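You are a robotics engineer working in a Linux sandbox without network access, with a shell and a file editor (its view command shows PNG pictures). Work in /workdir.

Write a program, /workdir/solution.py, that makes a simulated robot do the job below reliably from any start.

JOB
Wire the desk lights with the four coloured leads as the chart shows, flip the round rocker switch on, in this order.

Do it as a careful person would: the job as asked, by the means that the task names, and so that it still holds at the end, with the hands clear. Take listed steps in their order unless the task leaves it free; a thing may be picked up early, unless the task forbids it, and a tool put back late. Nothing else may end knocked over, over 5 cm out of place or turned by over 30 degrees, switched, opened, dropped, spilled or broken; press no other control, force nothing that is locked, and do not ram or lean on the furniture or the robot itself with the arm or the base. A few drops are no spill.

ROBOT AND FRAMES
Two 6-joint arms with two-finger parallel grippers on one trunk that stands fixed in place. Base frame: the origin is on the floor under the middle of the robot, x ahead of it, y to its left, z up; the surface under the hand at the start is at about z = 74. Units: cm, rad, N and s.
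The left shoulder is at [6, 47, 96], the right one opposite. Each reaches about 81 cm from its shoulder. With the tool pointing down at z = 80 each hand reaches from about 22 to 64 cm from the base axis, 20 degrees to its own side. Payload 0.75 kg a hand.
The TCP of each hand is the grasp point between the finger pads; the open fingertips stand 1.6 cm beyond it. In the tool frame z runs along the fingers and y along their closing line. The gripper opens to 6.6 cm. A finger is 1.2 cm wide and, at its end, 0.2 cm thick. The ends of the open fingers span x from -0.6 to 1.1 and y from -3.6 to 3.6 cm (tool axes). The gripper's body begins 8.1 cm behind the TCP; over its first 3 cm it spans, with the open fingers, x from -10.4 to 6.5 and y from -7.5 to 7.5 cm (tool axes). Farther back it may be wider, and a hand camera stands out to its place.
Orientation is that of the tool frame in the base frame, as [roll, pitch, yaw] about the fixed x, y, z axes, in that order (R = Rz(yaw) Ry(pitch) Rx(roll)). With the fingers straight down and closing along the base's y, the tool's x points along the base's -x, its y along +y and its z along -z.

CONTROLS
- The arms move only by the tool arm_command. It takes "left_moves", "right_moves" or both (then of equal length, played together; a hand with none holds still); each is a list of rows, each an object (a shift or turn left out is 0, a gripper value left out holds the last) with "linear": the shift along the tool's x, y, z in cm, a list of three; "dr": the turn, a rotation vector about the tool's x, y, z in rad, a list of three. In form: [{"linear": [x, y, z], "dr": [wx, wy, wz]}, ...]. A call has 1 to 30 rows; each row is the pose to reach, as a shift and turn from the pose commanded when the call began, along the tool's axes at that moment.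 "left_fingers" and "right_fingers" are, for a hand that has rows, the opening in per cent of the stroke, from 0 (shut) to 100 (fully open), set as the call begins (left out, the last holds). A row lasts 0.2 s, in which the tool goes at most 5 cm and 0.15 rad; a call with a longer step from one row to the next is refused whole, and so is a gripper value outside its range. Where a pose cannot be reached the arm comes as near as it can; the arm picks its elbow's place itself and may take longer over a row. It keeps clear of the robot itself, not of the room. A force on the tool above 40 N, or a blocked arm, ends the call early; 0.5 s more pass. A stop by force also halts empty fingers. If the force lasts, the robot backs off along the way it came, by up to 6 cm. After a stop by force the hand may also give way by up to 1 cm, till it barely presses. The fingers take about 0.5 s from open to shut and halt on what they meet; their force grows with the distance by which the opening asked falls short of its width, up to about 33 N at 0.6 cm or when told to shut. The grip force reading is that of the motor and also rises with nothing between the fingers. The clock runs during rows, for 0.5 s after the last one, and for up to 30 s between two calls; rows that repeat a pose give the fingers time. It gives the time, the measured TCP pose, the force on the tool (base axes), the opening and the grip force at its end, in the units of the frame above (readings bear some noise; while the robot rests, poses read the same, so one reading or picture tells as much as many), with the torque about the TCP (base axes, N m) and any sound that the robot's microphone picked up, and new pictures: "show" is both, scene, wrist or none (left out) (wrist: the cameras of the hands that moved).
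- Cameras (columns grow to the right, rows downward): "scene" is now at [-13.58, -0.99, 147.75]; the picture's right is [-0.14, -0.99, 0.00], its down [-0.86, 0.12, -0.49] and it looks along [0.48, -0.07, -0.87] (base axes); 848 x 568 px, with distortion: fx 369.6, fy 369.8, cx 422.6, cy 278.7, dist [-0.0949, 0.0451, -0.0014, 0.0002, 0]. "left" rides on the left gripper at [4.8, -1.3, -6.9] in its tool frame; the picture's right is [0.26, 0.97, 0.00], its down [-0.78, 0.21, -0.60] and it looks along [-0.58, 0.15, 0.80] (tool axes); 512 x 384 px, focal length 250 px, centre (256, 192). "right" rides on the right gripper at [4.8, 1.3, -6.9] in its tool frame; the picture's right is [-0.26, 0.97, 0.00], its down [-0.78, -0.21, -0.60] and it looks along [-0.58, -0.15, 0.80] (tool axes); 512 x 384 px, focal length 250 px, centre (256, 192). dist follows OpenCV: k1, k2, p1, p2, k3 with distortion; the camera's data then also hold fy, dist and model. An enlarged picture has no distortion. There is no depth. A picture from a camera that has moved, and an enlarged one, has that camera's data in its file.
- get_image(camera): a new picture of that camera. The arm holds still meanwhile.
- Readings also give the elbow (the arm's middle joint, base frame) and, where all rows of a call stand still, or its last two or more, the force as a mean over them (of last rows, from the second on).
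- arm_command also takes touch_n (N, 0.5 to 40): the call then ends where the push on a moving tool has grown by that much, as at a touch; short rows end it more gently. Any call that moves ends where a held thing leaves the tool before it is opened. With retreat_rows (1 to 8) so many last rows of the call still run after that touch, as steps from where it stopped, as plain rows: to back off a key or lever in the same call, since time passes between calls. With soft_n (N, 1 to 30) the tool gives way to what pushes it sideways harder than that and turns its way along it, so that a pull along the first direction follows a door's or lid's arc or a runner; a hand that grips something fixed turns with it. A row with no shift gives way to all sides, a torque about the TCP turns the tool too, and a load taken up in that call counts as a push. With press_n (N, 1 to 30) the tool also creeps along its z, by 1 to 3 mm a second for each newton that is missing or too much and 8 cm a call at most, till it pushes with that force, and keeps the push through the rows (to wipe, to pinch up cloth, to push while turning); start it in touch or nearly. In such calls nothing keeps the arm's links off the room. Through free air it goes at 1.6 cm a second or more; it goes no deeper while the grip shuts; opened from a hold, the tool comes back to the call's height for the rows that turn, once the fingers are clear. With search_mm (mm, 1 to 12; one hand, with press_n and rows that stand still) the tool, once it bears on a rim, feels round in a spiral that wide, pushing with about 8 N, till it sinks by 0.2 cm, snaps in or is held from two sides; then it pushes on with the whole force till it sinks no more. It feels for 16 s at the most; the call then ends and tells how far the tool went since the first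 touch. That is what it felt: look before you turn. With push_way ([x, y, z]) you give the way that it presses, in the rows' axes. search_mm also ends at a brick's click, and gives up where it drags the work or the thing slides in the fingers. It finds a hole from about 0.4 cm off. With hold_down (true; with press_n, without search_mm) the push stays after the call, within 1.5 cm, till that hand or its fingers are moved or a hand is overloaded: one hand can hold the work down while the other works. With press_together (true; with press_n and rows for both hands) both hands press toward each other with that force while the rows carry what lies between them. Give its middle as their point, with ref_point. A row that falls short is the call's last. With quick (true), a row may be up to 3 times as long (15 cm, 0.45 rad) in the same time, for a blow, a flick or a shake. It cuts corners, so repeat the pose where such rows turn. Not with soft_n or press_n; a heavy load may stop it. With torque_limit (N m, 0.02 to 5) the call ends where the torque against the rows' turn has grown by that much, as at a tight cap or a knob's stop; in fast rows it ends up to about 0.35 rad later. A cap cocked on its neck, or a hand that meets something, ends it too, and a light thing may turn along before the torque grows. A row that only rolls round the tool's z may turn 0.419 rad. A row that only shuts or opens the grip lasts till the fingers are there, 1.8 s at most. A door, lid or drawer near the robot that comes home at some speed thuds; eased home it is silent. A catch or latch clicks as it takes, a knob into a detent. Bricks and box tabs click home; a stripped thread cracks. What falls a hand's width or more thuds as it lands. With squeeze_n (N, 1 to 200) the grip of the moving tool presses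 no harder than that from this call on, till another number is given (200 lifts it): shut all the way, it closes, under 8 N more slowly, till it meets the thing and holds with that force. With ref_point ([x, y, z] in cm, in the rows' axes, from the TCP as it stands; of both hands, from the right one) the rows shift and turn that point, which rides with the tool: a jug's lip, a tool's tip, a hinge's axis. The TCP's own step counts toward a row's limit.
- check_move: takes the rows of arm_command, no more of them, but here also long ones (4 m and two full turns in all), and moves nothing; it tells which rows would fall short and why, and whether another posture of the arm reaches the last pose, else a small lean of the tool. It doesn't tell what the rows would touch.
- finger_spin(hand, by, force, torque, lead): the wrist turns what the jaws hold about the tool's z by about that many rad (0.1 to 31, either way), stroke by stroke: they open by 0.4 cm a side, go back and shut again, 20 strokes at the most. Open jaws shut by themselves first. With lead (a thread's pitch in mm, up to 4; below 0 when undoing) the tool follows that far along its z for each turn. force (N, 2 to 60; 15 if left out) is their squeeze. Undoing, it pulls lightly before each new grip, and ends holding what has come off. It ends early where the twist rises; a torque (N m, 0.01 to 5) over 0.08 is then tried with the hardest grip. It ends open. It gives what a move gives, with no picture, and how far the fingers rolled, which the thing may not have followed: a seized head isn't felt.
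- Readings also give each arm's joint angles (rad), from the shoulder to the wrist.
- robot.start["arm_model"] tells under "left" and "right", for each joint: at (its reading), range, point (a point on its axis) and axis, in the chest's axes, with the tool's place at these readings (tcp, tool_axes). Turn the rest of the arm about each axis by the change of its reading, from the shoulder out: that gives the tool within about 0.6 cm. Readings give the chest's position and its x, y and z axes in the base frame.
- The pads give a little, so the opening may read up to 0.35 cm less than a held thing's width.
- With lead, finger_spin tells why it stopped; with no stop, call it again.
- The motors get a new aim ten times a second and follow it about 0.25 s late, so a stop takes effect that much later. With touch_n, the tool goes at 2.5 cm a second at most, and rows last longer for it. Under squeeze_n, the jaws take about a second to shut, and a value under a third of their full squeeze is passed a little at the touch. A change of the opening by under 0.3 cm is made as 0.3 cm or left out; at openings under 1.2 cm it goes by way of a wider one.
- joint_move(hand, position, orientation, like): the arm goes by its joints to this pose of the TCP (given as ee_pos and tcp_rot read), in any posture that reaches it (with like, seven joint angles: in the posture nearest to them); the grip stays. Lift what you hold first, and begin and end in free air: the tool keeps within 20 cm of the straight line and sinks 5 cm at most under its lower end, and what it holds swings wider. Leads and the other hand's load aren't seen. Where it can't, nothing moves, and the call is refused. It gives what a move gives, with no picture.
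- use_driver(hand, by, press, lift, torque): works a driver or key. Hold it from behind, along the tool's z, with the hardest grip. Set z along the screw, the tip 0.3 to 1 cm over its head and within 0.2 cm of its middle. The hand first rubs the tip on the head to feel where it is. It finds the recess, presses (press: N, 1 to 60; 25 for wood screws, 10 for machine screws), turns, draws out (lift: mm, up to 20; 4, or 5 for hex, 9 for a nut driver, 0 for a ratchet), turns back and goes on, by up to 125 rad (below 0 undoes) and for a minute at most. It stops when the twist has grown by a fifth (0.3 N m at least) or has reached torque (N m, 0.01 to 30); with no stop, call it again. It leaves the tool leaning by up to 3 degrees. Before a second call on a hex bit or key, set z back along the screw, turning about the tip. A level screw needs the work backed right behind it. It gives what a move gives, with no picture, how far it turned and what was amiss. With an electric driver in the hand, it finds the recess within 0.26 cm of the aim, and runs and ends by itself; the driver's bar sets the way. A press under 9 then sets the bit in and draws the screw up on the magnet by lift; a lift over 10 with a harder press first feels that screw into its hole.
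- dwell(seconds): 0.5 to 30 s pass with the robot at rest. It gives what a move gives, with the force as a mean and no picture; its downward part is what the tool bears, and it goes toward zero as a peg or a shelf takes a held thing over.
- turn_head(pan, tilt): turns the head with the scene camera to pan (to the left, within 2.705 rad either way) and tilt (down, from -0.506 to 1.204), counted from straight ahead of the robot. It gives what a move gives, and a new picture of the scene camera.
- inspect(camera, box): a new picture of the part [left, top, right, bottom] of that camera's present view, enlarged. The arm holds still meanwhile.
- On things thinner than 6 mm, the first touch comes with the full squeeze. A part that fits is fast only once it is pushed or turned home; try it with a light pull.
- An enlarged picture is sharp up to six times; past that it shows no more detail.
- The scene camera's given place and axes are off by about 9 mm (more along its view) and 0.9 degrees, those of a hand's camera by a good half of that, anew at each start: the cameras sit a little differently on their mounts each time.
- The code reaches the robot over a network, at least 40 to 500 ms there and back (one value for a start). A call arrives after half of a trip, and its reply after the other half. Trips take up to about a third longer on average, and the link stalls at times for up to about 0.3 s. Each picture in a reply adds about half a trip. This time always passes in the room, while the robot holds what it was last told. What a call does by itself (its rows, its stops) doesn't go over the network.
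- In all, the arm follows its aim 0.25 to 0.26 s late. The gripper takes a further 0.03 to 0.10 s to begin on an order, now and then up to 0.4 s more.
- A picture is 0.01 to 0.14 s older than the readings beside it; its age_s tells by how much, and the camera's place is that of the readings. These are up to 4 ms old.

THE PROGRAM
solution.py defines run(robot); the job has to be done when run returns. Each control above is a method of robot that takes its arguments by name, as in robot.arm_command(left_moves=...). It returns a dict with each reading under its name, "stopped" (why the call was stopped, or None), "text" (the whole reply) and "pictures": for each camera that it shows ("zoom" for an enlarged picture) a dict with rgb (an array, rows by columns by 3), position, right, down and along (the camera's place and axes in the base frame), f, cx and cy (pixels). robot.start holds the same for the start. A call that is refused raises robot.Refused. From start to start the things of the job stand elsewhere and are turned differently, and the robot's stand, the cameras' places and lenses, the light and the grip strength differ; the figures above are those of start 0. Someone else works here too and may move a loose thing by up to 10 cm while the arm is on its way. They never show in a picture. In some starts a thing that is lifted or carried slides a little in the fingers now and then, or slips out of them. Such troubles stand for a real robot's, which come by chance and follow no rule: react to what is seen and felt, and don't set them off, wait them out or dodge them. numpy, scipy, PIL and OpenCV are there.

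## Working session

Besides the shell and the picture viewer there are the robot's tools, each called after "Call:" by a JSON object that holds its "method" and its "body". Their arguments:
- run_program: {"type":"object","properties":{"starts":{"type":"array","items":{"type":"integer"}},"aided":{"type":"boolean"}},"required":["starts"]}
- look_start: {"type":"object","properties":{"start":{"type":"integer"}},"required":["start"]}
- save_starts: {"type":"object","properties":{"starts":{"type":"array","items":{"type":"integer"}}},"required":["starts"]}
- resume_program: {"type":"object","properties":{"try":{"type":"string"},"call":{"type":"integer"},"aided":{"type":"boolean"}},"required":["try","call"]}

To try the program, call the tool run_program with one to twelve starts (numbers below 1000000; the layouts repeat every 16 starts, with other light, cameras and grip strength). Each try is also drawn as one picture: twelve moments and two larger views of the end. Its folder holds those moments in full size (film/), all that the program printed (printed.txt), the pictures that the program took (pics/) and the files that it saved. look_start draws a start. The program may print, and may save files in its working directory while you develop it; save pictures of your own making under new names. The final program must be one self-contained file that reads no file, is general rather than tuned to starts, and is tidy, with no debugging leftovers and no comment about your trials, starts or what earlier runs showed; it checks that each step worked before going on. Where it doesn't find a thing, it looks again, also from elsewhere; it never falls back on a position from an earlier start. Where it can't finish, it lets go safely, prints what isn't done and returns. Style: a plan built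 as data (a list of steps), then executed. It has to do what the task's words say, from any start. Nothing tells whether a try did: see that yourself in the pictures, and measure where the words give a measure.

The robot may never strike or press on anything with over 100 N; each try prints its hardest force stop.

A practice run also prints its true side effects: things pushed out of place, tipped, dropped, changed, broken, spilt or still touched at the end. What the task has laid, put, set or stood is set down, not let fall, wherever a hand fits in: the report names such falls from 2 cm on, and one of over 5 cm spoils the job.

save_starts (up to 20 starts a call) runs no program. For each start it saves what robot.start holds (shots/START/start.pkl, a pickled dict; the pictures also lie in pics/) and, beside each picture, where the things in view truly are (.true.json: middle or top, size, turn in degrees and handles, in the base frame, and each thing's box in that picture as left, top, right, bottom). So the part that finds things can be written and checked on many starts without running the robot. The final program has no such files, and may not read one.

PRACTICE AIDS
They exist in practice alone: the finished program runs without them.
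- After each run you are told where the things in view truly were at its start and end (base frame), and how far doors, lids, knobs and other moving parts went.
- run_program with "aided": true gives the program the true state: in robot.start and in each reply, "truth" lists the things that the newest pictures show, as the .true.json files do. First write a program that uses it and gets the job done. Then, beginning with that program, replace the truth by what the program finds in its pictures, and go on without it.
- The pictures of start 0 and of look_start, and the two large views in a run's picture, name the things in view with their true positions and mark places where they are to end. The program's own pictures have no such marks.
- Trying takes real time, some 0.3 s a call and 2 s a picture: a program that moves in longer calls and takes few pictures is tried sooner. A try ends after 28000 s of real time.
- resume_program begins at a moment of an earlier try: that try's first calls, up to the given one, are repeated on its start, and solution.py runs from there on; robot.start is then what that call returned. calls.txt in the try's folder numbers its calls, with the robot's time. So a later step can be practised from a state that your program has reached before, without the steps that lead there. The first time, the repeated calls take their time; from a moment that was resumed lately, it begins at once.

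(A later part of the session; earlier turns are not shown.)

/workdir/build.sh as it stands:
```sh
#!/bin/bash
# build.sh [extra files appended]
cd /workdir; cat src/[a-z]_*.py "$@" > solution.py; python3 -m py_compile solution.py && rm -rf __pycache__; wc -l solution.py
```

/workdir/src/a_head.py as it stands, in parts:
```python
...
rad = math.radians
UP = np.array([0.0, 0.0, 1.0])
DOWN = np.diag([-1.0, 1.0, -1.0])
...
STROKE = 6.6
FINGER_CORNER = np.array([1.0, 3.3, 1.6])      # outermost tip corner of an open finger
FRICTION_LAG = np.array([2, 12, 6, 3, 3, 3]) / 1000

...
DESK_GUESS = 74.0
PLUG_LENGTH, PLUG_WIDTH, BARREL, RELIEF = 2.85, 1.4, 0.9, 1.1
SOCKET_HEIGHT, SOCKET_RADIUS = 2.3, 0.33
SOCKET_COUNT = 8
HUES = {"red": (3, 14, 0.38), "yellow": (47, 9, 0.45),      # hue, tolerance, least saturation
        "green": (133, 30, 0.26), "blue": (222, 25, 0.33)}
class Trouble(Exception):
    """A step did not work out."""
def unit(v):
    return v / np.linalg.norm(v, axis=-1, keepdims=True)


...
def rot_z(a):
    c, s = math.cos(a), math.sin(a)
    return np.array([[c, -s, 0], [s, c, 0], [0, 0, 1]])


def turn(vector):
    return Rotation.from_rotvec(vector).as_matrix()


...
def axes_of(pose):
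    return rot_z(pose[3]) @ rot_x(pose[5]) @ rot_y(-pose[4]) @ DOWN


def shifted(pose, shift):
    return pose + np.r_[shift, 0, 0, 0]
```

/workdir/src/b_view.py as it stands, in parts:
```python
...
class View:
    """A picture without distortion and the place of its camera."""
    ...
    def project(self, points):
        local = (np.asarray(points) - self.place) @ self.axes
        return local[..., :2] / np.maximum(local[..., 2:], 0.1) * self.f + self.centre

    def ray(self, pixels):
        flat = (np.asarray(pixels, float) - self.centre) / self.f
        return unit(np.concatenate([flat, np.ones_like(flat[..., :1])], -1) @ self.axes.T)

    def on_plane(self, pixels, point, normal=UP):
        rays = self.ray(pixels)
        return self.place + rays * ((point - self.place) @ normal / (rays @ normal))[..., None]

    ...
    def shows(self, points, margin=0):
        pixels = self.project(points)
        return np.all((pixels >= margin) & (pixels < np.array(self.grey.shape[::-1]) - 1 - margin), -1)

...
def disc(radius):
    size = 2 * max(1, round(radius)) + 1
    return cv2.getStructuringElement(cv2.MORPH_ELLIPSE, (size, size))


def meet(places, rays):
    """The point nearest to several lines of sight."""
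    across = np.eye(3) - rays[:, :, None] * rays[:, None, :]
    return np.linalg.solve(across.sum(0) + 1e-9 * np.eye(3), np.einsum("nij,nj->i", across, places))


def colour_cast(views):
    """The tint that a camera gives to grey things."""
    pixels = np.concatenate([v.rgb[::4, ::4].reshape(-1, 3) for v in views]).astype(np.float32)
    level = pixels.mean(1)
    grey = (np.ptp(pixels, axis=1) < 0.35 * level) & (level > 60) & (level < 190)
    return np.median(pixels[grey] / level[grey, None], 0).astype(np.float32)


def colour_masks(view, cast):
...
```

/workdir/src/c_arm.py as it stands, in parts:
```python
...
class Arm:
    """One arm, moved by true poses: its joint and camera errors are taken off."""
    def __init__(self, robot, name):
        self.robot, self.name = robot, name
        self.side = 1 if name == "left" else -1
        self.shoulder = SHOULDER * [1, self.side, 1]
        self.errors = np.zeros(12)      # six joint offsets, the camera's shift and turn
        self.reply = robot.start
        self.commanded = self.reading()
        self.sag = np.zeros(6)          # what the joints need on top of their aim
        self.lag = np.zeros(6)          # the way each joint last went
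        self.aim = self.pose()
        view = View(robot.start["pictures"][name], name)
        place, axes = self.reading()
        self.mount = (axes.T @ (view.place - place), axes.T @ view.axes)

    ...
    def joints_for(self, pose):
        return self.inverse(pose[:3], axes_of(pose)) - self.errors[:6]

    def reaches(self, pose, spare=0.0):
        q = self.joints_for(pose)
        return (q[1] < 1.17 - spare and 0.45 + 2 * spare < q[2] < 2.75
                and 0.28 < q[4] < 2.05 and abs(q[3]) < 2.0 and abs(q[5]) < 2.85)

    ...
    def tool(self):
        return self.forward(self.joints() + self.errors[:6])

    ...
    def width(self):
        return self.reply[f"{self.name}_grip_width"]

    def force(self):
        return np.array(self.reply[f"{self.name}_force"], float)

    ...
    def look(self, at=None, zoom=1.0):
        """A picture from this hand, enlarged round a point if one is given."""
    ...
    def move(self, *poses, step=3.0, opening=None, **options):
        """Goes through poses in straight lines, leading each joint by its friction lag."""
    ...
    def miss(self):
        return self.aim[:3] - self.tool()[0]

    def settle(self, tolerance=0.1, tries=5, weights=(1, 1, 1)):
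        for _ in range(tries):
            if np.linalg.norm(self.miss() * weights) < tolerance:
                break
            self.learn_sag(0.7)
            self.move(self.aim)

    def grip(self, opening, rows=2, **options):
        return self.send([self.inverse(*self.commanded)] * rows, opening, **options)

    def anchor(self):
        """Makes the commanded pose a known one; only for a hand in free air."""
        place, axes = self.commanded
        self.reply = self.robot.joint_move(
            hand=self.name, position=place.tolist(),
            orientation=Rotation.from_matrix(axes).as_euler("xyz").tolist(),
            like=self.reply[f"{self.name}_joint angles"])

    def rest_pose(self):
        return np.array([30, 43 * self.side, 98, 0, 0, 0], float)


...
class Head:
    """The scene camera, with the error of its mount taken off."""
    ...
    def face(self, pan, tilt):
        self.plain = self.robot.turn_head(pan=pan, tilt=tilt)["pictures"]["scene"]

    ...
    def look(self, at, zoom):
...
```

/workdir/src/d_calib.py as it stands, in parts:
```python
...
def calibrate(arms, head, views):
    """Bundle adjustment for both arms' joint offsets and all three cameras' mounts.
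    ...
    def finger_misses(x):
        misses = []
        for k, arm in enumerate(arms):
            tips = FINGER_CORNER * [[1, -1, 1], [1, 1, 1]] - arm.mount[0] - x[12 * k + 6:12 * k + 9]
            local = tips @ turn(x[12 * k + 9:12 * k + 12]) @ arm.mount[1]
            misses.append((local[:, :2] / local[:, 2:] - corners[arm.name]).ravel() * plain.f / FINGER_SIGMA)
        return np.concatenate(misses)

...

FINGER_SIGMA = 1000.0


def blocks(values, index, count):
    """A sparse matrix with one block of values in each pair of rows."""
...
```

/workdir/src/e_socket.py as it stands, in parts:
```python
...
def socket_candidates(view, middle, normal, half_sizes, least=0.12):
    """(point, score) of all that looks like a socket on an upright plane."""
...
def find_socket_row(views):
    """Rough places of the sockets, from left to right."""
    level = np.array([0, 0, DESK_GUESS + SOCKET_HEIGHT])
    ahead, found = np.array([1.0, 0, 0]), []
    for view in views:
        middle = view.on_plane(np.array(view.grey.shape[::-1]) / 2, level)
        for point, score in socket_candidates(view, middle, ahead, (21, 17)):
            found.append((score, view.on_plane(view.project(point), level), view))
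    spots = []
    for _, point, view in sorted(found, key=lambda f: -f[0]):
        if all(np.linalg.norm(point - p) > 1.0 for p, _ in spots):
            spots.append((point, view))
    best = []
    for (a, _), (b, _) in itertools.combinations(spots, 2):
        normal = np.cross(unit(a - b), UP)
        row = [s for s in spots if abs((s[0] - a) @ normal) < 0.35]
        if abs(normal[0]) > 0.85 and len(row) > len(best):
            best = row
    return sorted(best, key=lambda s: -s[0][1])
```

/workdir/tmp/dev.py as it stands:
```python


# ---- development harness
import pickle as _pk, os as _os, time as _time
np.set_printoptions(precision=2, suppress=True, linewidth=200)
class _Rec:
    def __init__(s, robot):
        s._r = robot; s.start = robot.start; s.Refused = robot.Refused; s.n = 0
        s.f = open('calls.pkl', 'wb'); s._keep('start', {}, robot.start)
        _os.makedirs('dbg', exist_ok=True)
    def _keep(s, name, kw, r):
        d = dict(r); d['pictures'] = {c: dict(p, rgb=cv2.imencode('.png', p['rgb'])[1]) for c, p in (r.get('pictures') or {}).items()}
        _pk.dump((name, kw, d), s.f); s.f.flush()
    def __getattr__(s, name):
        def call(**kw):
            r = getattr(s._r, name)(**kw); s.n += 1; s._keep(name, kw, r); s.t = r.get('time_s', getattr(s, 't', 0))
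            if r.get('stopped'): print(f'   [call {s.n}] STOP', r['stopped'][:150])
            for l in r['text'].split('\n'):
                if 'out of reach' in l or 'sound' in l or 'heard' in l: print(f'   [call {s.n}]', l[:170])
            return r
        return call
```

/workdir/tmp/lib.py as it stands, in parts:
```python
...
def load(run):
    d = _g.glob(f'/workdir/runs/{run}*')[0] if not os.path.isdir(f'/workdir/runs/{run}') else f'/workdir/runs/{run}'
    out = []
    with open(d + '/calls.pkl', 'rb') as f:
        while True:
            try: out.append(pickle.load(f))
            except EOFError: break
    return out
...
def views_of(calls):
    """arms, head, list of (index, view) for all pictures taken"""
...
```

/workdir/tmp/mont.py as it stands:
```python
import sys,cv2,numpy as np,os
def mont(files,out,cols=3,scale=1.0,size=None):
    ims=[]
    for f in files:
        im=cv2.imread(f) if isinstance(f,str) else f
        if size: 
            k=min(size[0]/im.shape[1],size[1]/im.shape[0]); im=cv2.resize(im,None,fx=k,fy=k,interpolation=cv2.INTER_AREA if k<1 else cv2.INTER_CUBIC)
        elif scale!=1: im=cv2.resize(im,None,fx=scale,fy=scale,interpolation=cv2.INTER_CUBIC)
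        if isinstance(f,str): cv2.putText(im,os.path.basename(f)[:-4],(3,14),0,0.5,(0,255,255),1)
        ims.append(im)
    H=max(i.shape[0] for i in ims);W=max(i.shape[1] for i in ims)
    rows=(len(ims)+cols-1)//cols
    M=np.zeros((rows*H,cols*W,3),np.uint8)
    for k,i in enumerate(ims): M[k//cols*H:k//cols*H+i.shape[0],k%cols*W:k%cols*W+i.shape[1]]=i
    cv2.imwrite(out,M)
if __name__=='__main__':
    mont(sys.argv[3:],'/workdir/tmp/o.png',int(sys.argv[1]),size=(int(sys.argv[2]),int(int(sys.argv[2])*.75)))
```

```bash
cd /workdir; sed -i 's/FINGER_CORNER = np.array(\[1.0, 3.3, 1.6\])   /FINGER_CORNER = np.array([0.76, 3.33, 1.6]) /' src/a_head.py
python3 - <<'EOF'
s=open('src/d_calib.py').read()
s=s.replace(" * plain.f / FINGER_SIGMA)"," * plain.f / 1.2)").replace("FINGER_SIGMA = 1000.0\n\n\n","")
open('src/d_calib.py','w').write(s)
s=open('src/e_socket.py').read().rstrip()+'''


def triangulate_sockets(rough, views):
    """The sockets' places from all views that show them, put on one level line, and the way in."""
    ahead, places = np.array([1.0, 0, 0]), []
    for point, scout in rough:
        origins, rays = [scout.place], [scout.ray(scout.project_told(point))]
        point = scout.on_plane(scout.project_told(point), np.array([0, 0, DESK_GUESS + SOCKET_HEIGHT]))
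        for view in views:
            if view.camera != "scene" and view.shows(point, 15) and unit(point - view.place)[0] > 0.4:
                found = socket_candidates(view, point, ahead, (1.8, 1.8), 0.15)
                if found:
                    origins.append(view.place)
                    rays.append(unit(max(found, key=lambda f: f[1])[0] - view.place))
        origins, rays = np.array(origins), np.array(rays)
        while len(rays) > 1:
            point = meet(origins, rays)
            misses = np.linalg.norm(np.cross(point - origins, rays), axis=1)
            if misses.max() < 0.12:
                break
            worst = 1 + misses[1:].argmax()
            origins, rays = np.delete(origins, worst, 0), np.delete(rays, worst, 0)
        places.append((point, len(rays)))
    return places


'''
open('src/e_socket.py','w').write(s)
EOF
cat > tmp/t3.py <<'EOF'
exec(open('/workdir/tmp/lib.py').read())
def project_told(self, p):
    l=(p-self.told[0])@self.told[1]; return l[:2]/l[2]*self.f+self.centre
View.project_told=project_told
out={}
for st in (0,9,2,5,11,14):
    calls=load(f'006_start{st}')
    arms, head, V = views_of(calls)
    row=find_socket_row(V[:3])
    n=calibrate(arms, head, V)
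    P=triangulate_sockets(row,V)
    sw=[t for t in calls[0][2]['truth']+V[1].reply.get('truth',[]) if 'rocker' in t['name']][0]['centre']
    print(st,n,sw); print((np.array([p for p,_ in P])-[sw[0],sw[1],0]).T,[k for _,k in P])
    out[st]=([a.errors for a in arms],head.errors,[(v.place,v.axes) for v in V])
pickle.dump(out,open('tmp/cal006.pkl','wb'))
EOF
python3 tmp/t3.py
```

```text
0 {'left': 405, 'right': 348, 'scene': 280} [51.8, 1.5, 79.0]
[[ -3.89  -3.92  -3.93  -3.88  -3.96  -3.96  -3.95  -3.98]
 [ 35.66  22.45  17.65  12.87   3.35  -3.06 -16.87 -33.35]
 [ 76.58  76.62  76.62  76.59  76.65  76.66  76.65  76.71]] [5, 6, 7, 7, 8, 8, 8, 3]
9 {'left': 526, 'right': 323, 'scene': 304} [56.8, 1.5, 79.0]
[[ -4.47  -4.55  -4.56  -4.57  -4.63  -4.64  -4.66  -4.67]
 [ 35.39  22.19  17.39  12.6    3.07  -3.33 -17.14 -33.67]
 [ 76.27  76.32  76.32  76.31  76.34  76.34  76.35  76.34]] [7, 6, 6, 7, 8, 7, 7, 2]
2 {'left': 672, 'right': 232, 'scene': 211} [56.8, -3.5, 79.0]
[[ -3.55  -3.71  -3.76  -3.83  -3.97  -4.04  -4.19  -4.36]
 [ 35.04  21.85  17.04  12.24   2.75  -3.64 -17.41 -33.9 ]
 [ 76.71  76.73  76.73  76.76  76.81  76.82  76.86  76.89]] [5, 7, 8, 9, 8, 7, 8, 3]
5 {'left': 712, 'right': 379, 'scene': 291} [56.8, -8.5, 79.0]
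[[ -3.47  -3.57  -3.6   -3.63  -3.66  -3.7   -3.75  -3.79]
 [ 35.42  22.22  17.44  12.66   3.19  -3.19 -16.97 -33.53]
 [ 75.91  75.95  75.96  75.97  75.96  75.96  75.94  75.93]] [5, 9, 12, 9, 8, 9, 8, 2]
11 {'left': 845, 'right': 266, 'scene': 297} [56.8, 1.5, 79.0]
[[ -4.59  -4.58  -4.59  -4.59  -4.57  -4.57  -4.57  -4.5 ]
 [ 35.65  22.45  17.66  12.86   3.37  -3.03 -16.82 -33.33]
 [ 76.39  76.41  76.43  76.42  76.41  76.42  76.44  76.4 ]] [3, 7, 7, 7, 7, 7, 6, 3]
14 {'left': 491, 'right': 284, 'scene': 200} [56.8, -8.4, 79.0]
[[ -3.8   -3.86  -3.91  -3.92  -3.95  -3.99  -4.07  -4.15]
 [ 35.32  22.13  17.33  12.53   3.02  -3.38 -17.19 -33.72]
 [ 76.32  76.31  76.31  76.31  76.3   76.32  76.34  76.38]] [5, 8, 9, 8, 8, 9, 7, 3]
```

```bash
cd /workdir; cat > src/f_plug.py <<'EOF'
# --------------------------------------------------------------------------- plugs

@dataclass
class Plug:
    """The middle of a plug's body and its axes: x toward the barrel, z up."""
    colour: str
    place: np.ndarray
    axes: np.ndarray
    fit: float = 0.0

    @property
    def heading(self):
        return math.atan2(self.axes[1, 0], self.axes[0, 0])

    def point(self, ahead):
        return self.place + ahead * self.axes[:, 0]


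def plug_parts():
    """Points on the hulls of a plug's body, its relief and its barrel."""
    signs = np.array(list(itertools.product((-1, 1), repeat=3)))
    ways = unit(np.array(list(itertools.product((0, 1), repeat=3))[1:], float))
    body = signs[:, None] * (np.array([PLUG_LENGTH, PLUG_WIDTH, PLUG_WIDTH]) / 2 + PLUG_ROUNDING * (ways - 1))
    angles = np.linspace(0, 2 * math.pi, 12, endpoint=False)

    def ring(x, radius):
        return np.c_[np.full(12, x), radius * np.cos(angles), radius * np.sin(angles)]

    end = PLUG_LENGTH / 2
    return (body.reshape(-1, 3), np.r_[ring(-end, 0.43), ring(-end - RELIEF, 0.27)],
            np.r_[ring(end, 0.27), ring(end + BARREL - 0.1, 0.25)])


PLUG_PARTS = plug_parts()


def plug_hulls(view, place, axes):
    return [view.project(place + part @ axes.T) for part in PLUG_PARTS]


def outside_hull(corners, pixels):
    """How far pixels lie outside the hull of some corners."""
    hull = corners[cv2.convexHull(corners.astype(np.float32), returnPoints=False).ravel()]
    edges = np.roll(hull, -1, 0) - hull
    normals = np.c_[edges[:, 1], -edges[:, 0]] / np.maximum(np.linalg.norm(edges, axis=1), 1e-9)[:, None]
    return (pixels @ normals.T - (hull * normals).sum(1)).max(1)


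def fill_hull(image, corners, value):
    hull = cv2.convexHull(np.round(corners * 8).astype(np.int32))
    return cv2.fillConvexPoly(image, hull, value, shift=3)


def colour_evidence(view, colour):
    """1 where a view shows the colour, 0 where something may hide it, else -1."""
    hiding = np.any([mask for name, mask in view.masks.items() if name != colour], axis=0) | view.hidden
    own = cv2.morphologyEx(view.masks[colour].astype(np.uint8), cv2.MORPH_CLOSE, disc(1.5)) > 0
    return np.where(own, 1, np.where(cv2.dilate(hiding.astype(np.uint8), disc(2)), 0, -1)).astype(np.float32)


def match_plug(view, colour, evidence, near, headings):
    """The plug lying flat near a point that best explains a view's colours."""
    scale, half, slack = 10, 42, 12
    shrink = scale / view.scale(near)
    origin = view.project(near)
    patch = cv2.warpAffine(evidence, np.c_[shrink * np.eye(2), half + slack - shrink * origin],
                           (2 * (half + slack) + 1,) * 2)
    best = Plug(colour, near, np.eye(3), -1)
    for heading in headings:
        body, relief, barrel = ((h - origin) * shrink + half for h in plug_hulls(view, near, rot_z(heading)))
        shape = fill_hull(fill_hull(np.zeros((2 * half + 1,) * 2, np.float32), relief, 2), body, 1)
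        weights = fill_hull(-cv2.dilate(fill_hull(np.zeros_like(shape), body, 1), disc(4)), barrel, -2)
        weights = np.where(shape > 0, shape, weights)
        scores = cv2.matchTemplate(patch, weights, cv2.TM_CCORR) / np.abs(weights).sum()
        _, score, _, where = cv2.minMaxLoc(scores)
        if score > best.fit:
            place = view.on_plane(origin + (np.array(where) - slack) / shrink, near)
            best = Plug(colour, place, rot_z(heading), score)
    return best


def plugs_in_view(view, colour, level, wanted):
    """All that looks like a plug of a colour with its middle at a level, where wanted(point) holds."""
    evidence = colour_evidence(view, colour)
    solid = cv2.morphologyEx((evidence > 0).astype(np.uint8), cv2.MORPH_CLOSE, disc(2))
    depth = cv2.distanceTransform(solid, cv2.DIST_L2, 3)
    found = []
    for _ in range(14):
        _, thickness, _, pixel = cv2.minMaxLoc(depth)
        near = view.on_plane(pixel, level * UP)
        scale = view.scale(near)
        if thickness < 0.34 * scale or scale <= 0:
            break
        cv2.circle(depth, pixel, round(max(thickness * 1.3, 0.9 * scale)), 0, -1)
        if wanted(near) and thickness < 1.9 * scale:
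            found.append(match_plug(view, colour, evidence, near, np.radians(np.arange(0, 360, 10))))
    return found


def distinct(plugs):
    """The best-fitting plugs that don't lie in each other's place."""
    kept = []
    for plug in sorted(plugs, key=lambda p: -p.fit):
        spine = np.array([plug.point(t) for t in (-0.8, 0, 0.8)])
        if all(np.linalg.norm(spine - other.point(t), axis=1).min() > 0.9 for other in kept for t in (-0.8, 0, 0.8)):
            kept.append(plug)
    return kept


def colour_edge(view, colour):
    """The pixels along which a colour borders on its background."""
    evidence = colour_evidence(view, colour)
    own = (evidence > 0).astype(np.uint8)
    contours = [c[:, 0] for c in cv2.findContours(own, cv2.RETR_EXTERNAL, cv2.CHAIN_APPROX_NONE)[0]]
    edge = np.concatenate(contours) if contours else np.zeros((0, 2), int)
    doubtful = cv2.dilate(np.pad(evidence[1:-1, 1:-1] == 0, 1, constant_values=True).astype(np.uint8), disc(1))
    return edge[doubtful[edge[:, 1], edge[:, 0]] == 0].astype(float)


def refine_plug(plug, views, spread):
    """Fits a plug's outline to its colour's edges.

    spread tells how far it may shift along and turn about each of its own axes."""
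    spread = np.array(spread, float)
    edges = [(view, colour_edge(view, plug.colour)) for view in views if view.shows(plug.place)]

    def posed(x):
        return plug.place + plug.axes @ (x[:3] * spread[:3]), plug.axes @ turn(x[3:] * spread[3:])

    def gaps(x, view, pixels):
        body, relief, _ = plug_hulls(view, *posed(x))
        return (np.minimum(outside_hull(body, pixels), outside_hull(relief, pixels)) + 0.5) / view.scale(plug.place)

    def misses(x, chosen, noise):
        gap = np.concatenate([gaps(x, view, pixels) for view, pixels in chosen]) / noise
        return np.r_[0.5 * gap / (1 + gap ** 2) ** 0.35, x]

    x, share = np.zeros(6), 0.0
    for reach in (0.5, 0.2, 0.1):
        chosen = [(view, edge[np.abs(gaps(x, view, edge)) < reach]) for view, edge in edges]
        chosen = [(view, pixels[::max(1, round(view.scale(plug.place) / 12))]) for view, pixels in chosen]
        if sum(len(pixels) for _, pixels in chosen) < 20:
            return Plug(plug.colour, plug.place, plug.axes, 0.0)
        x = least_squares(misses, x, args=(chosen, reach / 5), diff_step=None, max_nfev=12).x
    place, axes = posed(x)
    for view, _ in edges:
        inside = fill_hull(np.zeros_like(view.grey), plug_hulls(view, place, axes)[0], 1) > 0
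        evidence = colour_evidence(view, plug.colour)[inside]
        share += (evidence > 0).sum() / max(1, (evidence != 0).sum()) / len(edges)
    return Plug(plug.colour, place, axes, share)


EOF
python3 - <<'EOF'
s=open('/workdir/src/a_head.py').read()
s=s.replace("SOCKET_HEIGHT, SOCKET","PLUG_ROUNDING = 0.3\nSOCKET_HEIGHT, SOCKET")
open('/workdir/src/a_head.py','w').write(s)
EOF
cat >> tmp/lib.py <<'EOF'
def paint(views, hidden=None):
    for cam in set(v.camera for v in views):
        vs=[v for v in views if v.camera==cam]; cast=colour_cast(vs)
        for v in vs: v.masks=colour_masks(v,cast); v.hidden=np.zeros(v.grey.shape,bool)
def draw(im, v, p, col=(255,255,255), k=1):
    for h in plug_hulls(v,p.place,p.axes):
        cv2.polylines(im,[cv2.convexHull(np.round(((h+.5)*k-.5)*8).astype(np.int32))],True,col,1,cv2.LINE_AA,shift=3)
    return im
EOF
cat > tmp/t4.py <<'EOF'
exec(open('/workdir/tmp/lib.py').read())
C=pickle.load(open('tmp/cal006.pkl','rb'))
for st in (0,9,2,5,11,14):
    calls=load(f'006_start{st}')
    arms, head, V = views_of(calls)
    for v,(p,a) in zip(V,C[st][2]): v.place,v.axes=p,a
    paint(V)
    T={t['name']:t for v in V for t in v.reply['truth'] if 'plug' in t['name']}
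    t0=time.time()
    for c in HUES:
        F=distinct([p for v in V[:3] for p in plugs_in_view(v,c,74.7,lambda q:q[0]<52)])
        for p in F[:3]:
            t=min(T.values(),key=lambda t:np.linalg.norm(t['centre']-p.place))
            s=''
            if p.fit>.5:
                r=refine_plug(p,[v for v in V if v.shows(p.place,20)],[.5,.5,.5,.05,.05,.2]); s=f'{r.place-t["centre"]} {np.degrees(r.heading)-t["yaw"]-90:.1f} {r.fit:.2f}'
            print(st,c,f'{p.fit:.2f}',p.place-t['centre'],round(np.degrees(p.heading)-t['yaw']-90),s)
    print(time.time()-t0)
    if st==9: break
EOF
python3 tmp/t4.py
```

```text
0 red 0.87 [-1.75  6.37  0.  ] 3 [-1.86  6.34  0.21] -0.2 0.88
0 red 0.83 [0.25 0.33 0.  ] 3 [-0.03  0.2   0.22] -0.5 0.74
0 yellow 0.92 [3.75 5.62 0.  ] 3 [3.53 5.51 0.19] -1.0 0.94
0 yellow 0.92 [0.16 0.28 0.  ] 3 [-0.01  0.17  0.17] -0.7 0.96
0 yellow 0.21 [-2.94 11.07  0.  ] -37 
0 green 0.88 [2.18 6.13 0.  ] -2 [1.99 6.25 0.22] 0.2 0.77
0 green 0.69 [0.18 0.05 0.  ] -2 [-0.02  0.14  0.23] -0.3 0.90
0 blue 0.93 [0.13 0.17 0.  ] 1 [-0.1   0.17  0.25] 0.3 0.91
0 blue 0.93 [0.18 6.6  0.  ] 1 [-0.09  6.62  0.29] -0.8 0.90
3.7639598846435547
9 red 0.87 [-0.76 -0.09  0.  ] -3 [-0.77 -0.05 -0.02] -0.3 0.71
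9 red 0.85 [0.09 6.2  0.  ] -3 [ 0.04  6.31 -0.05] -0.2 0.67
9 yellow 0.86 [0.05 6.24 0.  ] -4 [ 0.02  6.31 -0.03] -0.4 0.95
9 yellow 0.86 [-0.56 -0.14  0.  ] -4 [-0.64 -0.06 -0.02] 0.0 0.97
9 green 0.89 [-0.8 -0.1  0. ] -2 [-0.77 -0.11 -0.04] 0.2 0.81
9 green 0.87 [0.13 6.15 0.  ] -2 [ 0.07  6.25 -0.03] 0.2 0.68
9 blue 0.92 [-0.73 -0.13  0.  ] 1 [-0.84 -0.13  0.02] -0.7 0.91
9 blue 0.91 [0.5  6.17 0.  ] 1 [0.46 6.14 0.02] -0.4 0.86
3.4077134132385254
```

```bash
cd /workdir; python3 - <<'EOF'
s=open('src/e_socket.py').read()
i=s.index('def triangulate_sockets')
s=s[:i]+'''def place_socket(scout, pixel, views):
    """Where a socket seen in the scene is, from all the hands' views that show it, or None."""
    point = scout.on_plane(pixel, (DESK_GUESS + SOCKET_HEIGHT) * UP)
    origins, rays = [scout.place], [scout.ray(pixel)]
    for view in views:
        if view.camera != "scene" and view.shows(point, 15) and unit(point - view.place)[0] > 0.4:
            found = socket_candidates(view, point, AHEAD, (1.8, 1.8), 0.15)
            if found:
                origins.append(view.place)
                rays.append(unit(max(found, key=lambda f: f[1])[0] - view.place))
    while len(rays) > 2:
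        point = meet(np.array(origins), np.array(rays))
        misses = np.linalg.norm(np.cross(point - origins, rays), axis=1)
        if misses.max() < 0.12:
            return point
        worst = 1 + misses[1:].argmax()
        del origins[worst], rays[worst]
    return None


def place_socket_row(row, views):
    """The sockets' places on one straight line, and the way into them."""
    places = [place_socket(scout, pixel, views) for _, scout, pixel in row]
    known = np.array([p for p in places if p is not None])
    if len(known) < SOCKET_COUNT / 2:
        raise Trouble("the hands' cameras saw too few of the sockets")
    middle = known.mean(0)
    along = np.linalg.svd(known - middle)[2][0]
    inward = unit(np.cross(along * np.sign(along[1]), UP))
    sights = np.array([scout.on_plane(pixel, middle, inward) for _, scout, pixel in row])
    return middle + np.outer((sights - middle) @ along, along), inward


'''
s=s.replace('''    ahead, found = np.array([1.0, 0, 0]), []
''','''    found = []
''').replace("socket_candidates(view, middle, ahead, (21, 17))","socket_candidates(view, middle, AHEAD, (21, 17))")
s=s.replace('''            found.append((score, view.on_plane(view.project(point), level), view))
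    spots = []
    for _, point, view in sorted(found, key=lambda f: -f[0]):
        if all(np.linalg.norm(point - p) > 1.0 for p, _ in spots):
            spots.append((point, view))
    best = []
    for (a, _), (b, _) in itertools.combinations(spots, 2):
''','''            found.append((score, view, view.project(point)))
    spots = []
    for _, view, pixel in sorted(found, key=lambda f: -f[0]):
        point = view.on_plane(pixel, level)
        if all(np.linalg.norm(point - spot[0]) > 1.0 for spot in spots):
            spots.append((point, view, pixel))
    best = []
    for (a, *_), (b, *_) in itertools.combinations(spots, 2):
''').replace('"""Rough places of the sockets, from left to right."""','"""(rough place, view, pixel) of the sockets, from left to right."""')
open('src/e_socket.py','w').write(s)
s=open('src/a_head.py').read()
s=s.replace("UP = np.array([0.0, 0.0, 1.0])","AHEAD, LEFT, UP = np.eye(3)")
s=s.replace("SOCKET_HEIGHT, SOCKET_RADIUS = 2.3, 0.33","SOCKET_HEIGHT, SOCKET_RADIUS = 2.35, 0.33")
open('src/a_head.py','w').write(s)
s=open('src/c_arm.py').read()
s=s.replace("self.sag = np.zeros(6)          # what","self.sag = GRAVITY_SAG.copy()   # what")
open('src/c_arm.py','w').write(s)
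s=open('src/a_head.py').read()
s=s.replace("FRICTION_LAG =","GRAVITY_SAG = np.array([0, -13, -6, 0, 0, 0]) / 1000\nFRICTION_LAG =")
open('src/a_head.py','w').write(s)
# dev harness: only the recorder
s=open('tmp/dev.py').read()
print(s[-300:])
EOF
cat > tmp/x2.py <<'EOF'
def paint(views):
    for cam in set(v.camera for v in views):
        vs=[v for v in views if v.camera==cam]; cast=CAST.setdefault(cam, colour_cast(vs))
        for v in vs: v.masks=colour_masks(v,cast); v.hidden=np.zeros(v.grey.shape,bool)
CAST = {}
def setup(robot):
    arms = [Arm(robot, 'left'), Arm(robot, 'right')]; head = Head(robot)
    for a in arms:
        a.move(a.rest_pose()); a.anchor()
    head.face(0, 0.85)
    views = [head.look(np.array([53, y, 76.3]), 5.5) for y in (31, -2, -35)]
    row = find_socket_row(views)
    P = np.array([p[0] for p in row]); face = P[:, 0].mean(); ym = P[:, 1].mean()
    views.append(head.look(np.array([face + 15, ym, 87]), 3.5))
    for a in arms:
        s = a.side
        far = P[0, 1] if s > 0 else P[-1, 1]
        near = -3 * s
        for k, (dx, z, yaw, pitch) in enumerate([(-10, 82, -15, 22), (-14, 90, -30, 30), (-8, 88, 0, 5), (-9, 80, -10, 25), (-16, 86, 15, 30), (-8, 85, -25, 10), (-11, 80, 10, 25), (-14, 92, 20, 15), (-12, 83, -20, 28), (-17, 86, 5, 12)]):
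            y = far + (near - far) * k / 9
            pose = np.array([face + dx, y, z, rad(yaw) * s, rad(pitch), 0])
            while not a.reaches(pose, 0.03):
                pose[0] -= 0.5 if a.joints_for(pose)[4] > 0.3 else 0
                pose[4] -= 0.02 if a.joints_for(pose)[4] <= 0.3 else 0
            a.move(pose, opening=STROKE)
            views.append(a.look())
        a.move(a.rest_pose())
    print(calibrate(arms, head, views))
    paint(views)
    sockets, inward = place_socket_row(row, views)
    return arms, head, views, sockets, inward
def grasp_pose(plug, pitch, desk):
    z = desk + 0.1 + 1.6 * math.cos(pitch) + 0.6 * abs(math.sin(pitch))
    h = plug.heading
    xy = plug.place[:2] - (z - plug.place[2]) * math.tan(pitch) * np.array([math.cos(h), math.sin(h)])
    return np.r_[xy, z, h, pitch, 0]
def run(robot):
    robot = _Rec(robot)
    arms, head, views, sockets, inward = setup(robot)
    print(sockets.T, inward)
    desk = sockets[:, 2].mean() - SOCKET_HEIGHT
    a = arms[0]
    for pitch, roll, si in ((25, 0, 2), (15, -22, 4)):
        a.move(a.rest_pose())
        V = [head.look(np.array([41, y, 74.7]), 5.5) for y in (28,)]; paint(V)
        F = distinct([p for v in V for p in plugs_in_view(v, 'yellow', desk + .7, lambda q: q[0] < sockets[0, 0] - 3)])
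        F = [p for p in F if p.fit > .55]
        plug = refine_plug(max(F, key=lambda p: p.place[1]), V, [.5, .5, .05, .05, .05, .2])
        print('scene', plug.place, np.degrees(plug.heading), plug.fit)
        g = grasp_pose(plug, rad(pitch), desk)
        a.move(shifted(g, [0, 0, 8]), shifted(g, [0, 0, 3]), opening=STROKE); a.settle(0.15, 2)
        w = a.look(plug.place, 2); paint([w])
        plug = refine_plug(plug, [w], [.5, .5, .3, .05, .05, .2])
        print('wrist', plug.place, np.degrees(plug.heading), plug.fit, 'desk', desk)
        g = grasp_pose(plug, rad(pitch), plug.place[2] - .7)
        a.move(shifted(g, [0, 0, 1.8]), opening=2.8); a.settle(0.1, 3)
        a.move(g, step=0.6); print('at grasp', a.miss(), a.force()); a.look(plug.place, 2)
        a.grip(0.0, 4); print('shut', a.width(), a.reply['left_grip_force'], a.miss())
        T = a.tool(); held = T[1].T @ (plug.place - T[0]); print('held', held)
        a.look(plug.place, 3)
        a.move(shifted(g, [0, 0, 3]), step=1.0); T = a.tool()
        a.look(); a.look(T[0] + T[1] @ held, 3)
        yaw = math.atan2(inward[1], inward[0])
        def at(gap):
            pose = np.r_[0, 0, 0, yaw, rad(pitch), rad(roll)]
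            pose[:3] = sockets[si] - (PLUG_LENGTH / 2 + gap) * inward - axes_of(pose) @ held
            return pose
        a.move(shifted(at(5), [0, 0, 2]), at(5)); a.settle(0.1, 3)
        for gap in (5, 3.5, 2.5, 1.6):
            a.move(at(gap), step=0.6); a.settle(0.08, 3); print('gap', gap, a.miss(), a.force())
            a.look(sockets[si] - 1 * inward, 3)
        head.look(sockets[si], 6)
        for gap in np.arange(1.2, -1.5, -0.25):
            ok = a.move(at(gap)); d = at(0)[:3] - a.tool()[0]
            print(f'push {gap:.2f}', 'to go', d, 'F', a.force(), 'w', a.width(), robot.n)
            if not ok: break
        a.look(sockets[si] - 1 * inward, 3)
        a.move(at(0)); print('relaxed', at(0)[:3] - a.tool()[0], a.force())
        a.move(at(0.3)); print('pulled', at(0)[:3] - a.tool()[0], a.force())
        a.move(at(0)); a.grip(2.6, 3)
        a.move(shifted(at(1), [0, 0, 3]), step=1); a.grip(STROKE); a.look(sockets[si] - 1 * inward, 3)
        a.move(shifted(at(3), [0, 0, 8]))
    a.move(a.rest_pose()); head.look(sockets[3], 6)
EOF
./build.sh tmp/dev.py tmp/x2.py
```

```text
s', getattr(s, 't', 0))
            if r.get('stopped'): print(f'   [call {s.n}] STOP', r['stopped'][:150])
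            for l in r['text'].split('\n'):
                if 'out of reach' in l or 'sound' in l or 'heard' in l: print(f'   [call {s.n}]', l[:170])
            return r
        return call

835 solution.py
```

Call:
{"method": "run_program", "body": {"starts": [0], "aided": true}}

```text
start 0: the program ran to its end; ended at 176 s after 163 calls; force stops 0; side effects: none; picture: runs/007_start0/film.png
truly, at the start (base frame, cm): blue lead middle [29.4, -4.5, 74.3]; blue plug middle [41.8, -1.4, 74.7], turned -92.0 degrees; blue plug middle [41.8, -7.9, 74.7], turned -91.0 degrees; red lead middle [30.3, 8.9, 74.3]; red plug middle [41.3, 15.6, 74.7], turned -73.0 degrees; red plug middle [43.1, 9.4, 74.7], turned -73.0 degrees; green lead middle [27.5, -23.7, 74.3]; green plug middle [40.2, -24.6, 74.7], turned -108.0 degrees; green plug middle [38.2, -30.7, 74.7], turned -108.0 degrees; yellow lead middle [29.9, 36.5, 74.3]; yellow plug middle [41.9, 32.4, 74.7], turned -123.0 degrees; yellow plug middle [38.4, 27.0, 74.7], turned -123.0 degrees; round rocker switch middle [51.8, 1.5, 79.0], turned to -10.0 degrees (shut -10.0, open 10.0); wiring chart middle [65.2, -1.4, 87.3], turned -91.0 degrees
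truly, at the end (base frame, cm): blue lead middle [29.4, -4.5, 74.3]; blue plug middle [41.8, -1.4, 74.7], turned -92.0 degrees; blue plug middle [41.8, -7.9, 74.7], turned -91.0 degrees; red lead middle [30.4, 8.8, 74.3]; red plug middle [41.3, 15.1, 74.7], turned -74.0 degrees; red plug middle [43.2, 9.4, 74.7], turned -71.0 degrees; green lead middle [27.5, -23.7, 74.3]; green plug middle [40.2, -24.6, 74.7], turned -108.0 degrees; green plug middle [38.2, -30.7, 74.7], turned -108.0 degrees; yellow lead middle [37.0, 4.8, 74.9]; yellow plug middle [42.3, 18.2, 75.1], turned 153.0 degrees; yellow plug middle [45.0, 4.5, 74.7], turned 92.0 degrees; round rocker switch middle [51.8, 1.5, 79.0], turned to -10.0 degrees (shut -10.0, open 10.0); hinge tub middle [59.5, 60.0, 77.4], turned -90.0 degrees; try square middle [67.6, 43.6, 74.7], turned -85.0 degrees
truly, parts that move: round rocker switch turns from -10 (shut) to 10 (open) degrees: -10 at the start, -10 to -10 on the way, -10 at the end
 76.68  76.71  76.74]] [ 1. -0.  0.]
scene [42.02 32.43 75.03] -33.90802070736251 0.9775613886536834
wrist [42.07 32.51 74.9 ] -33.456587141752394 0.974046511627907 desk 74.31785976550944
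at grasp [-0.06  0.    0.02] [-1.1  1.1  2.1]
shut 1.27 32.8 [-0.21 -0.02  0.  ]
held [ 0.14 -0.14  1.15]
gap 5 [-0.06 -0.   -0.13] [ 0.8 -1.7 -2.9]
gap 3.5 [ 0.01 -0.01  0.04] [-2.5  2.5  2. ]
gap 2.5 [ 0.08 -0.06  0.07] [ 2.2 -3.4 -2.7]
gap 1.6 [-0.06  0.06  0.02] [ 3.4 -3.5 -2.9]
push 1.20 to go [ 1.43  0.15 -0.05] F [-3.5  2.8  1.3] w 1.27 87
push 0.95 to go [ 1.2   0.22 -0.02] F [-3.7  2.7  1.6] w 1.27 88
push 0.70 to go [ 1.03  0.02 -0.01] F [-3.6  2.5  3. ] w 1.27 89
push 0.45 to go [0.9  0.14 0.13] F [-5.9  3.7  2.8] w 1.27 90
push 0.20 to go [0.81 0.15 0.17] F [-7.8  4.6  2.7] w 1.27 91
push -0.05 to go [0.79 0.18 0.16] F [-13.    7.9   6.8] w 1.27 92
push -0.30 to go [0.78 0.24 0.23] F [-18.1   9.3  12.2] w 1.3 93
push -0.55 to go [0.76 0.28 0.32] F [-19.8  10.3  10.8] w 1.3 94
push -0.80 to go [0.73 0.26 0.43] F [-21.8  13.   11.5] w 1.3 95
push -1.05 to go [0.66 0.26 0.63] F [-23.6  13.2  10.7] w 1.3 96
push -1.30 to go [0.61 0.26 0.7 ] F [-23.7  12.1   8.8] w 1.3 97
relaxed [0.63 0.2  0.63] [ 1.5 -3.4 -5.2]
pulled [0.72 0.15 0.54] [ 4.3 -3.7 -6. ]
scene [38.85 26.43 75.02] -5.295473197413045 0.9770824151608638
wrist [38.85 26.49 74.93] -5.307052550889808 0.9767300071130982 desk 74.31785976550944
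at grasp [-0.08 -0.07 -0.02] [-1.6  1.3  3.1]
shut 1.27 32.3 [-0.18 -0.02 -0.01]
held [ 0.18 -0.04  1.1 ]
gap 5 [ 0.13 -0.03  0.11] [ 1.5 -0.9 -2.4]
gap 3.5 [-0.02  0.01 -0.01] [-1.1  1.7  1.4]
gap 2.5 [-0.05 -0.02 -0.01] [-3.5  3.8  1.9]
gap 1.6 [-0.01  0.02  0.04] [-2.1  2.3  2.1]
push 1.20 to go [1.15 0.02 0.  ] F [-3.9  3.6  0.6] w 1.27 142
push 0.95 to go [1.   0.14 0.04] F [-6.9  3.6  3. ] w 1.27 143
push 0.70 to go [0.98 0.15 0.05] F [-8.4  7.4  4.5] w 1.27 144
push 0.45 to go [0.97 0.17 0.05] F [-13.1  11.2   8.3] w 1.27 145
push 0.20 to go [1.02 0.46 0.28] F [-7.7  3.8  2.5] w 1.27 146
push -0.05 to go [1.02 0.66 0.42] F [-9.6  6.8  2.4] w 1.27 147
push -0.30 to go [1.02 0.74 0.46] F [-11.8   7.1   1.8] w 1.27 148
push -0.55 to go [0.97 0.92 0.53] F [-10.2   5.9   2.5] w 1.27 149
push -0.80 to go [0.97 0.95 0.54] F [-13.6   7.5   2.3] w 1.27 150
push -1.05 to go [0.98 1.15 0.61] F [-14.9   7.1   2.2] w 1.27 151
push -1.30 to go [0.97 1.26 0.67] F [-15.8   8.8   2.9] w 1.27 152
relaxed [1.01 0.7  0.5 ] [ 2.5 -5.9 -2.8]
pulled [1.03 0.51 0.41] [ 3.  -5.2 -3.9]
```

```bash
cd /workdir; head -4 runs/007_start0/printed.txt; ls runs/007_start0/pics/*.png | tail -26 | xargs -n1 basename | tr '\n' ' '; python3 tmp/mont.py 4 480 $(ls runs/007_start0/pics/*.png | tail -26 | head -13 | tail -12)
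```

```text
{'scene': 273, 'left': 395, 'right': 310}
[[ 48.11  48.06  48.05  48.03  47.99  47.97  47.92  47.86]
 [ 37.17  23.9   19.07  14.25   4.72  -1.69 -15.5  -31.98]
 [ 76.61  76.64  76.64  76.65  76.67  76.68  76.71  76.74]] [ 1. -0.  0.]
067_zoom.png 071_zoom.png 073_zoom.png 075_left.png 077_zoom.png 086_zoom.png 090_zoom.png 095_zoom.png 101_zoom.png 102_zoom.png 116_zoom.png 124_zoom.png 127_zoom.png 131_zoom.png 136_zoom.png 139_zoom.png 141_left.png 142_zoom.png 151_zoom.png 156_zoom.png 161_zoom.png 163_zoom.png 164_zoom.png 177_zoom.png 185_zoom.png 188_zoom.png 
```

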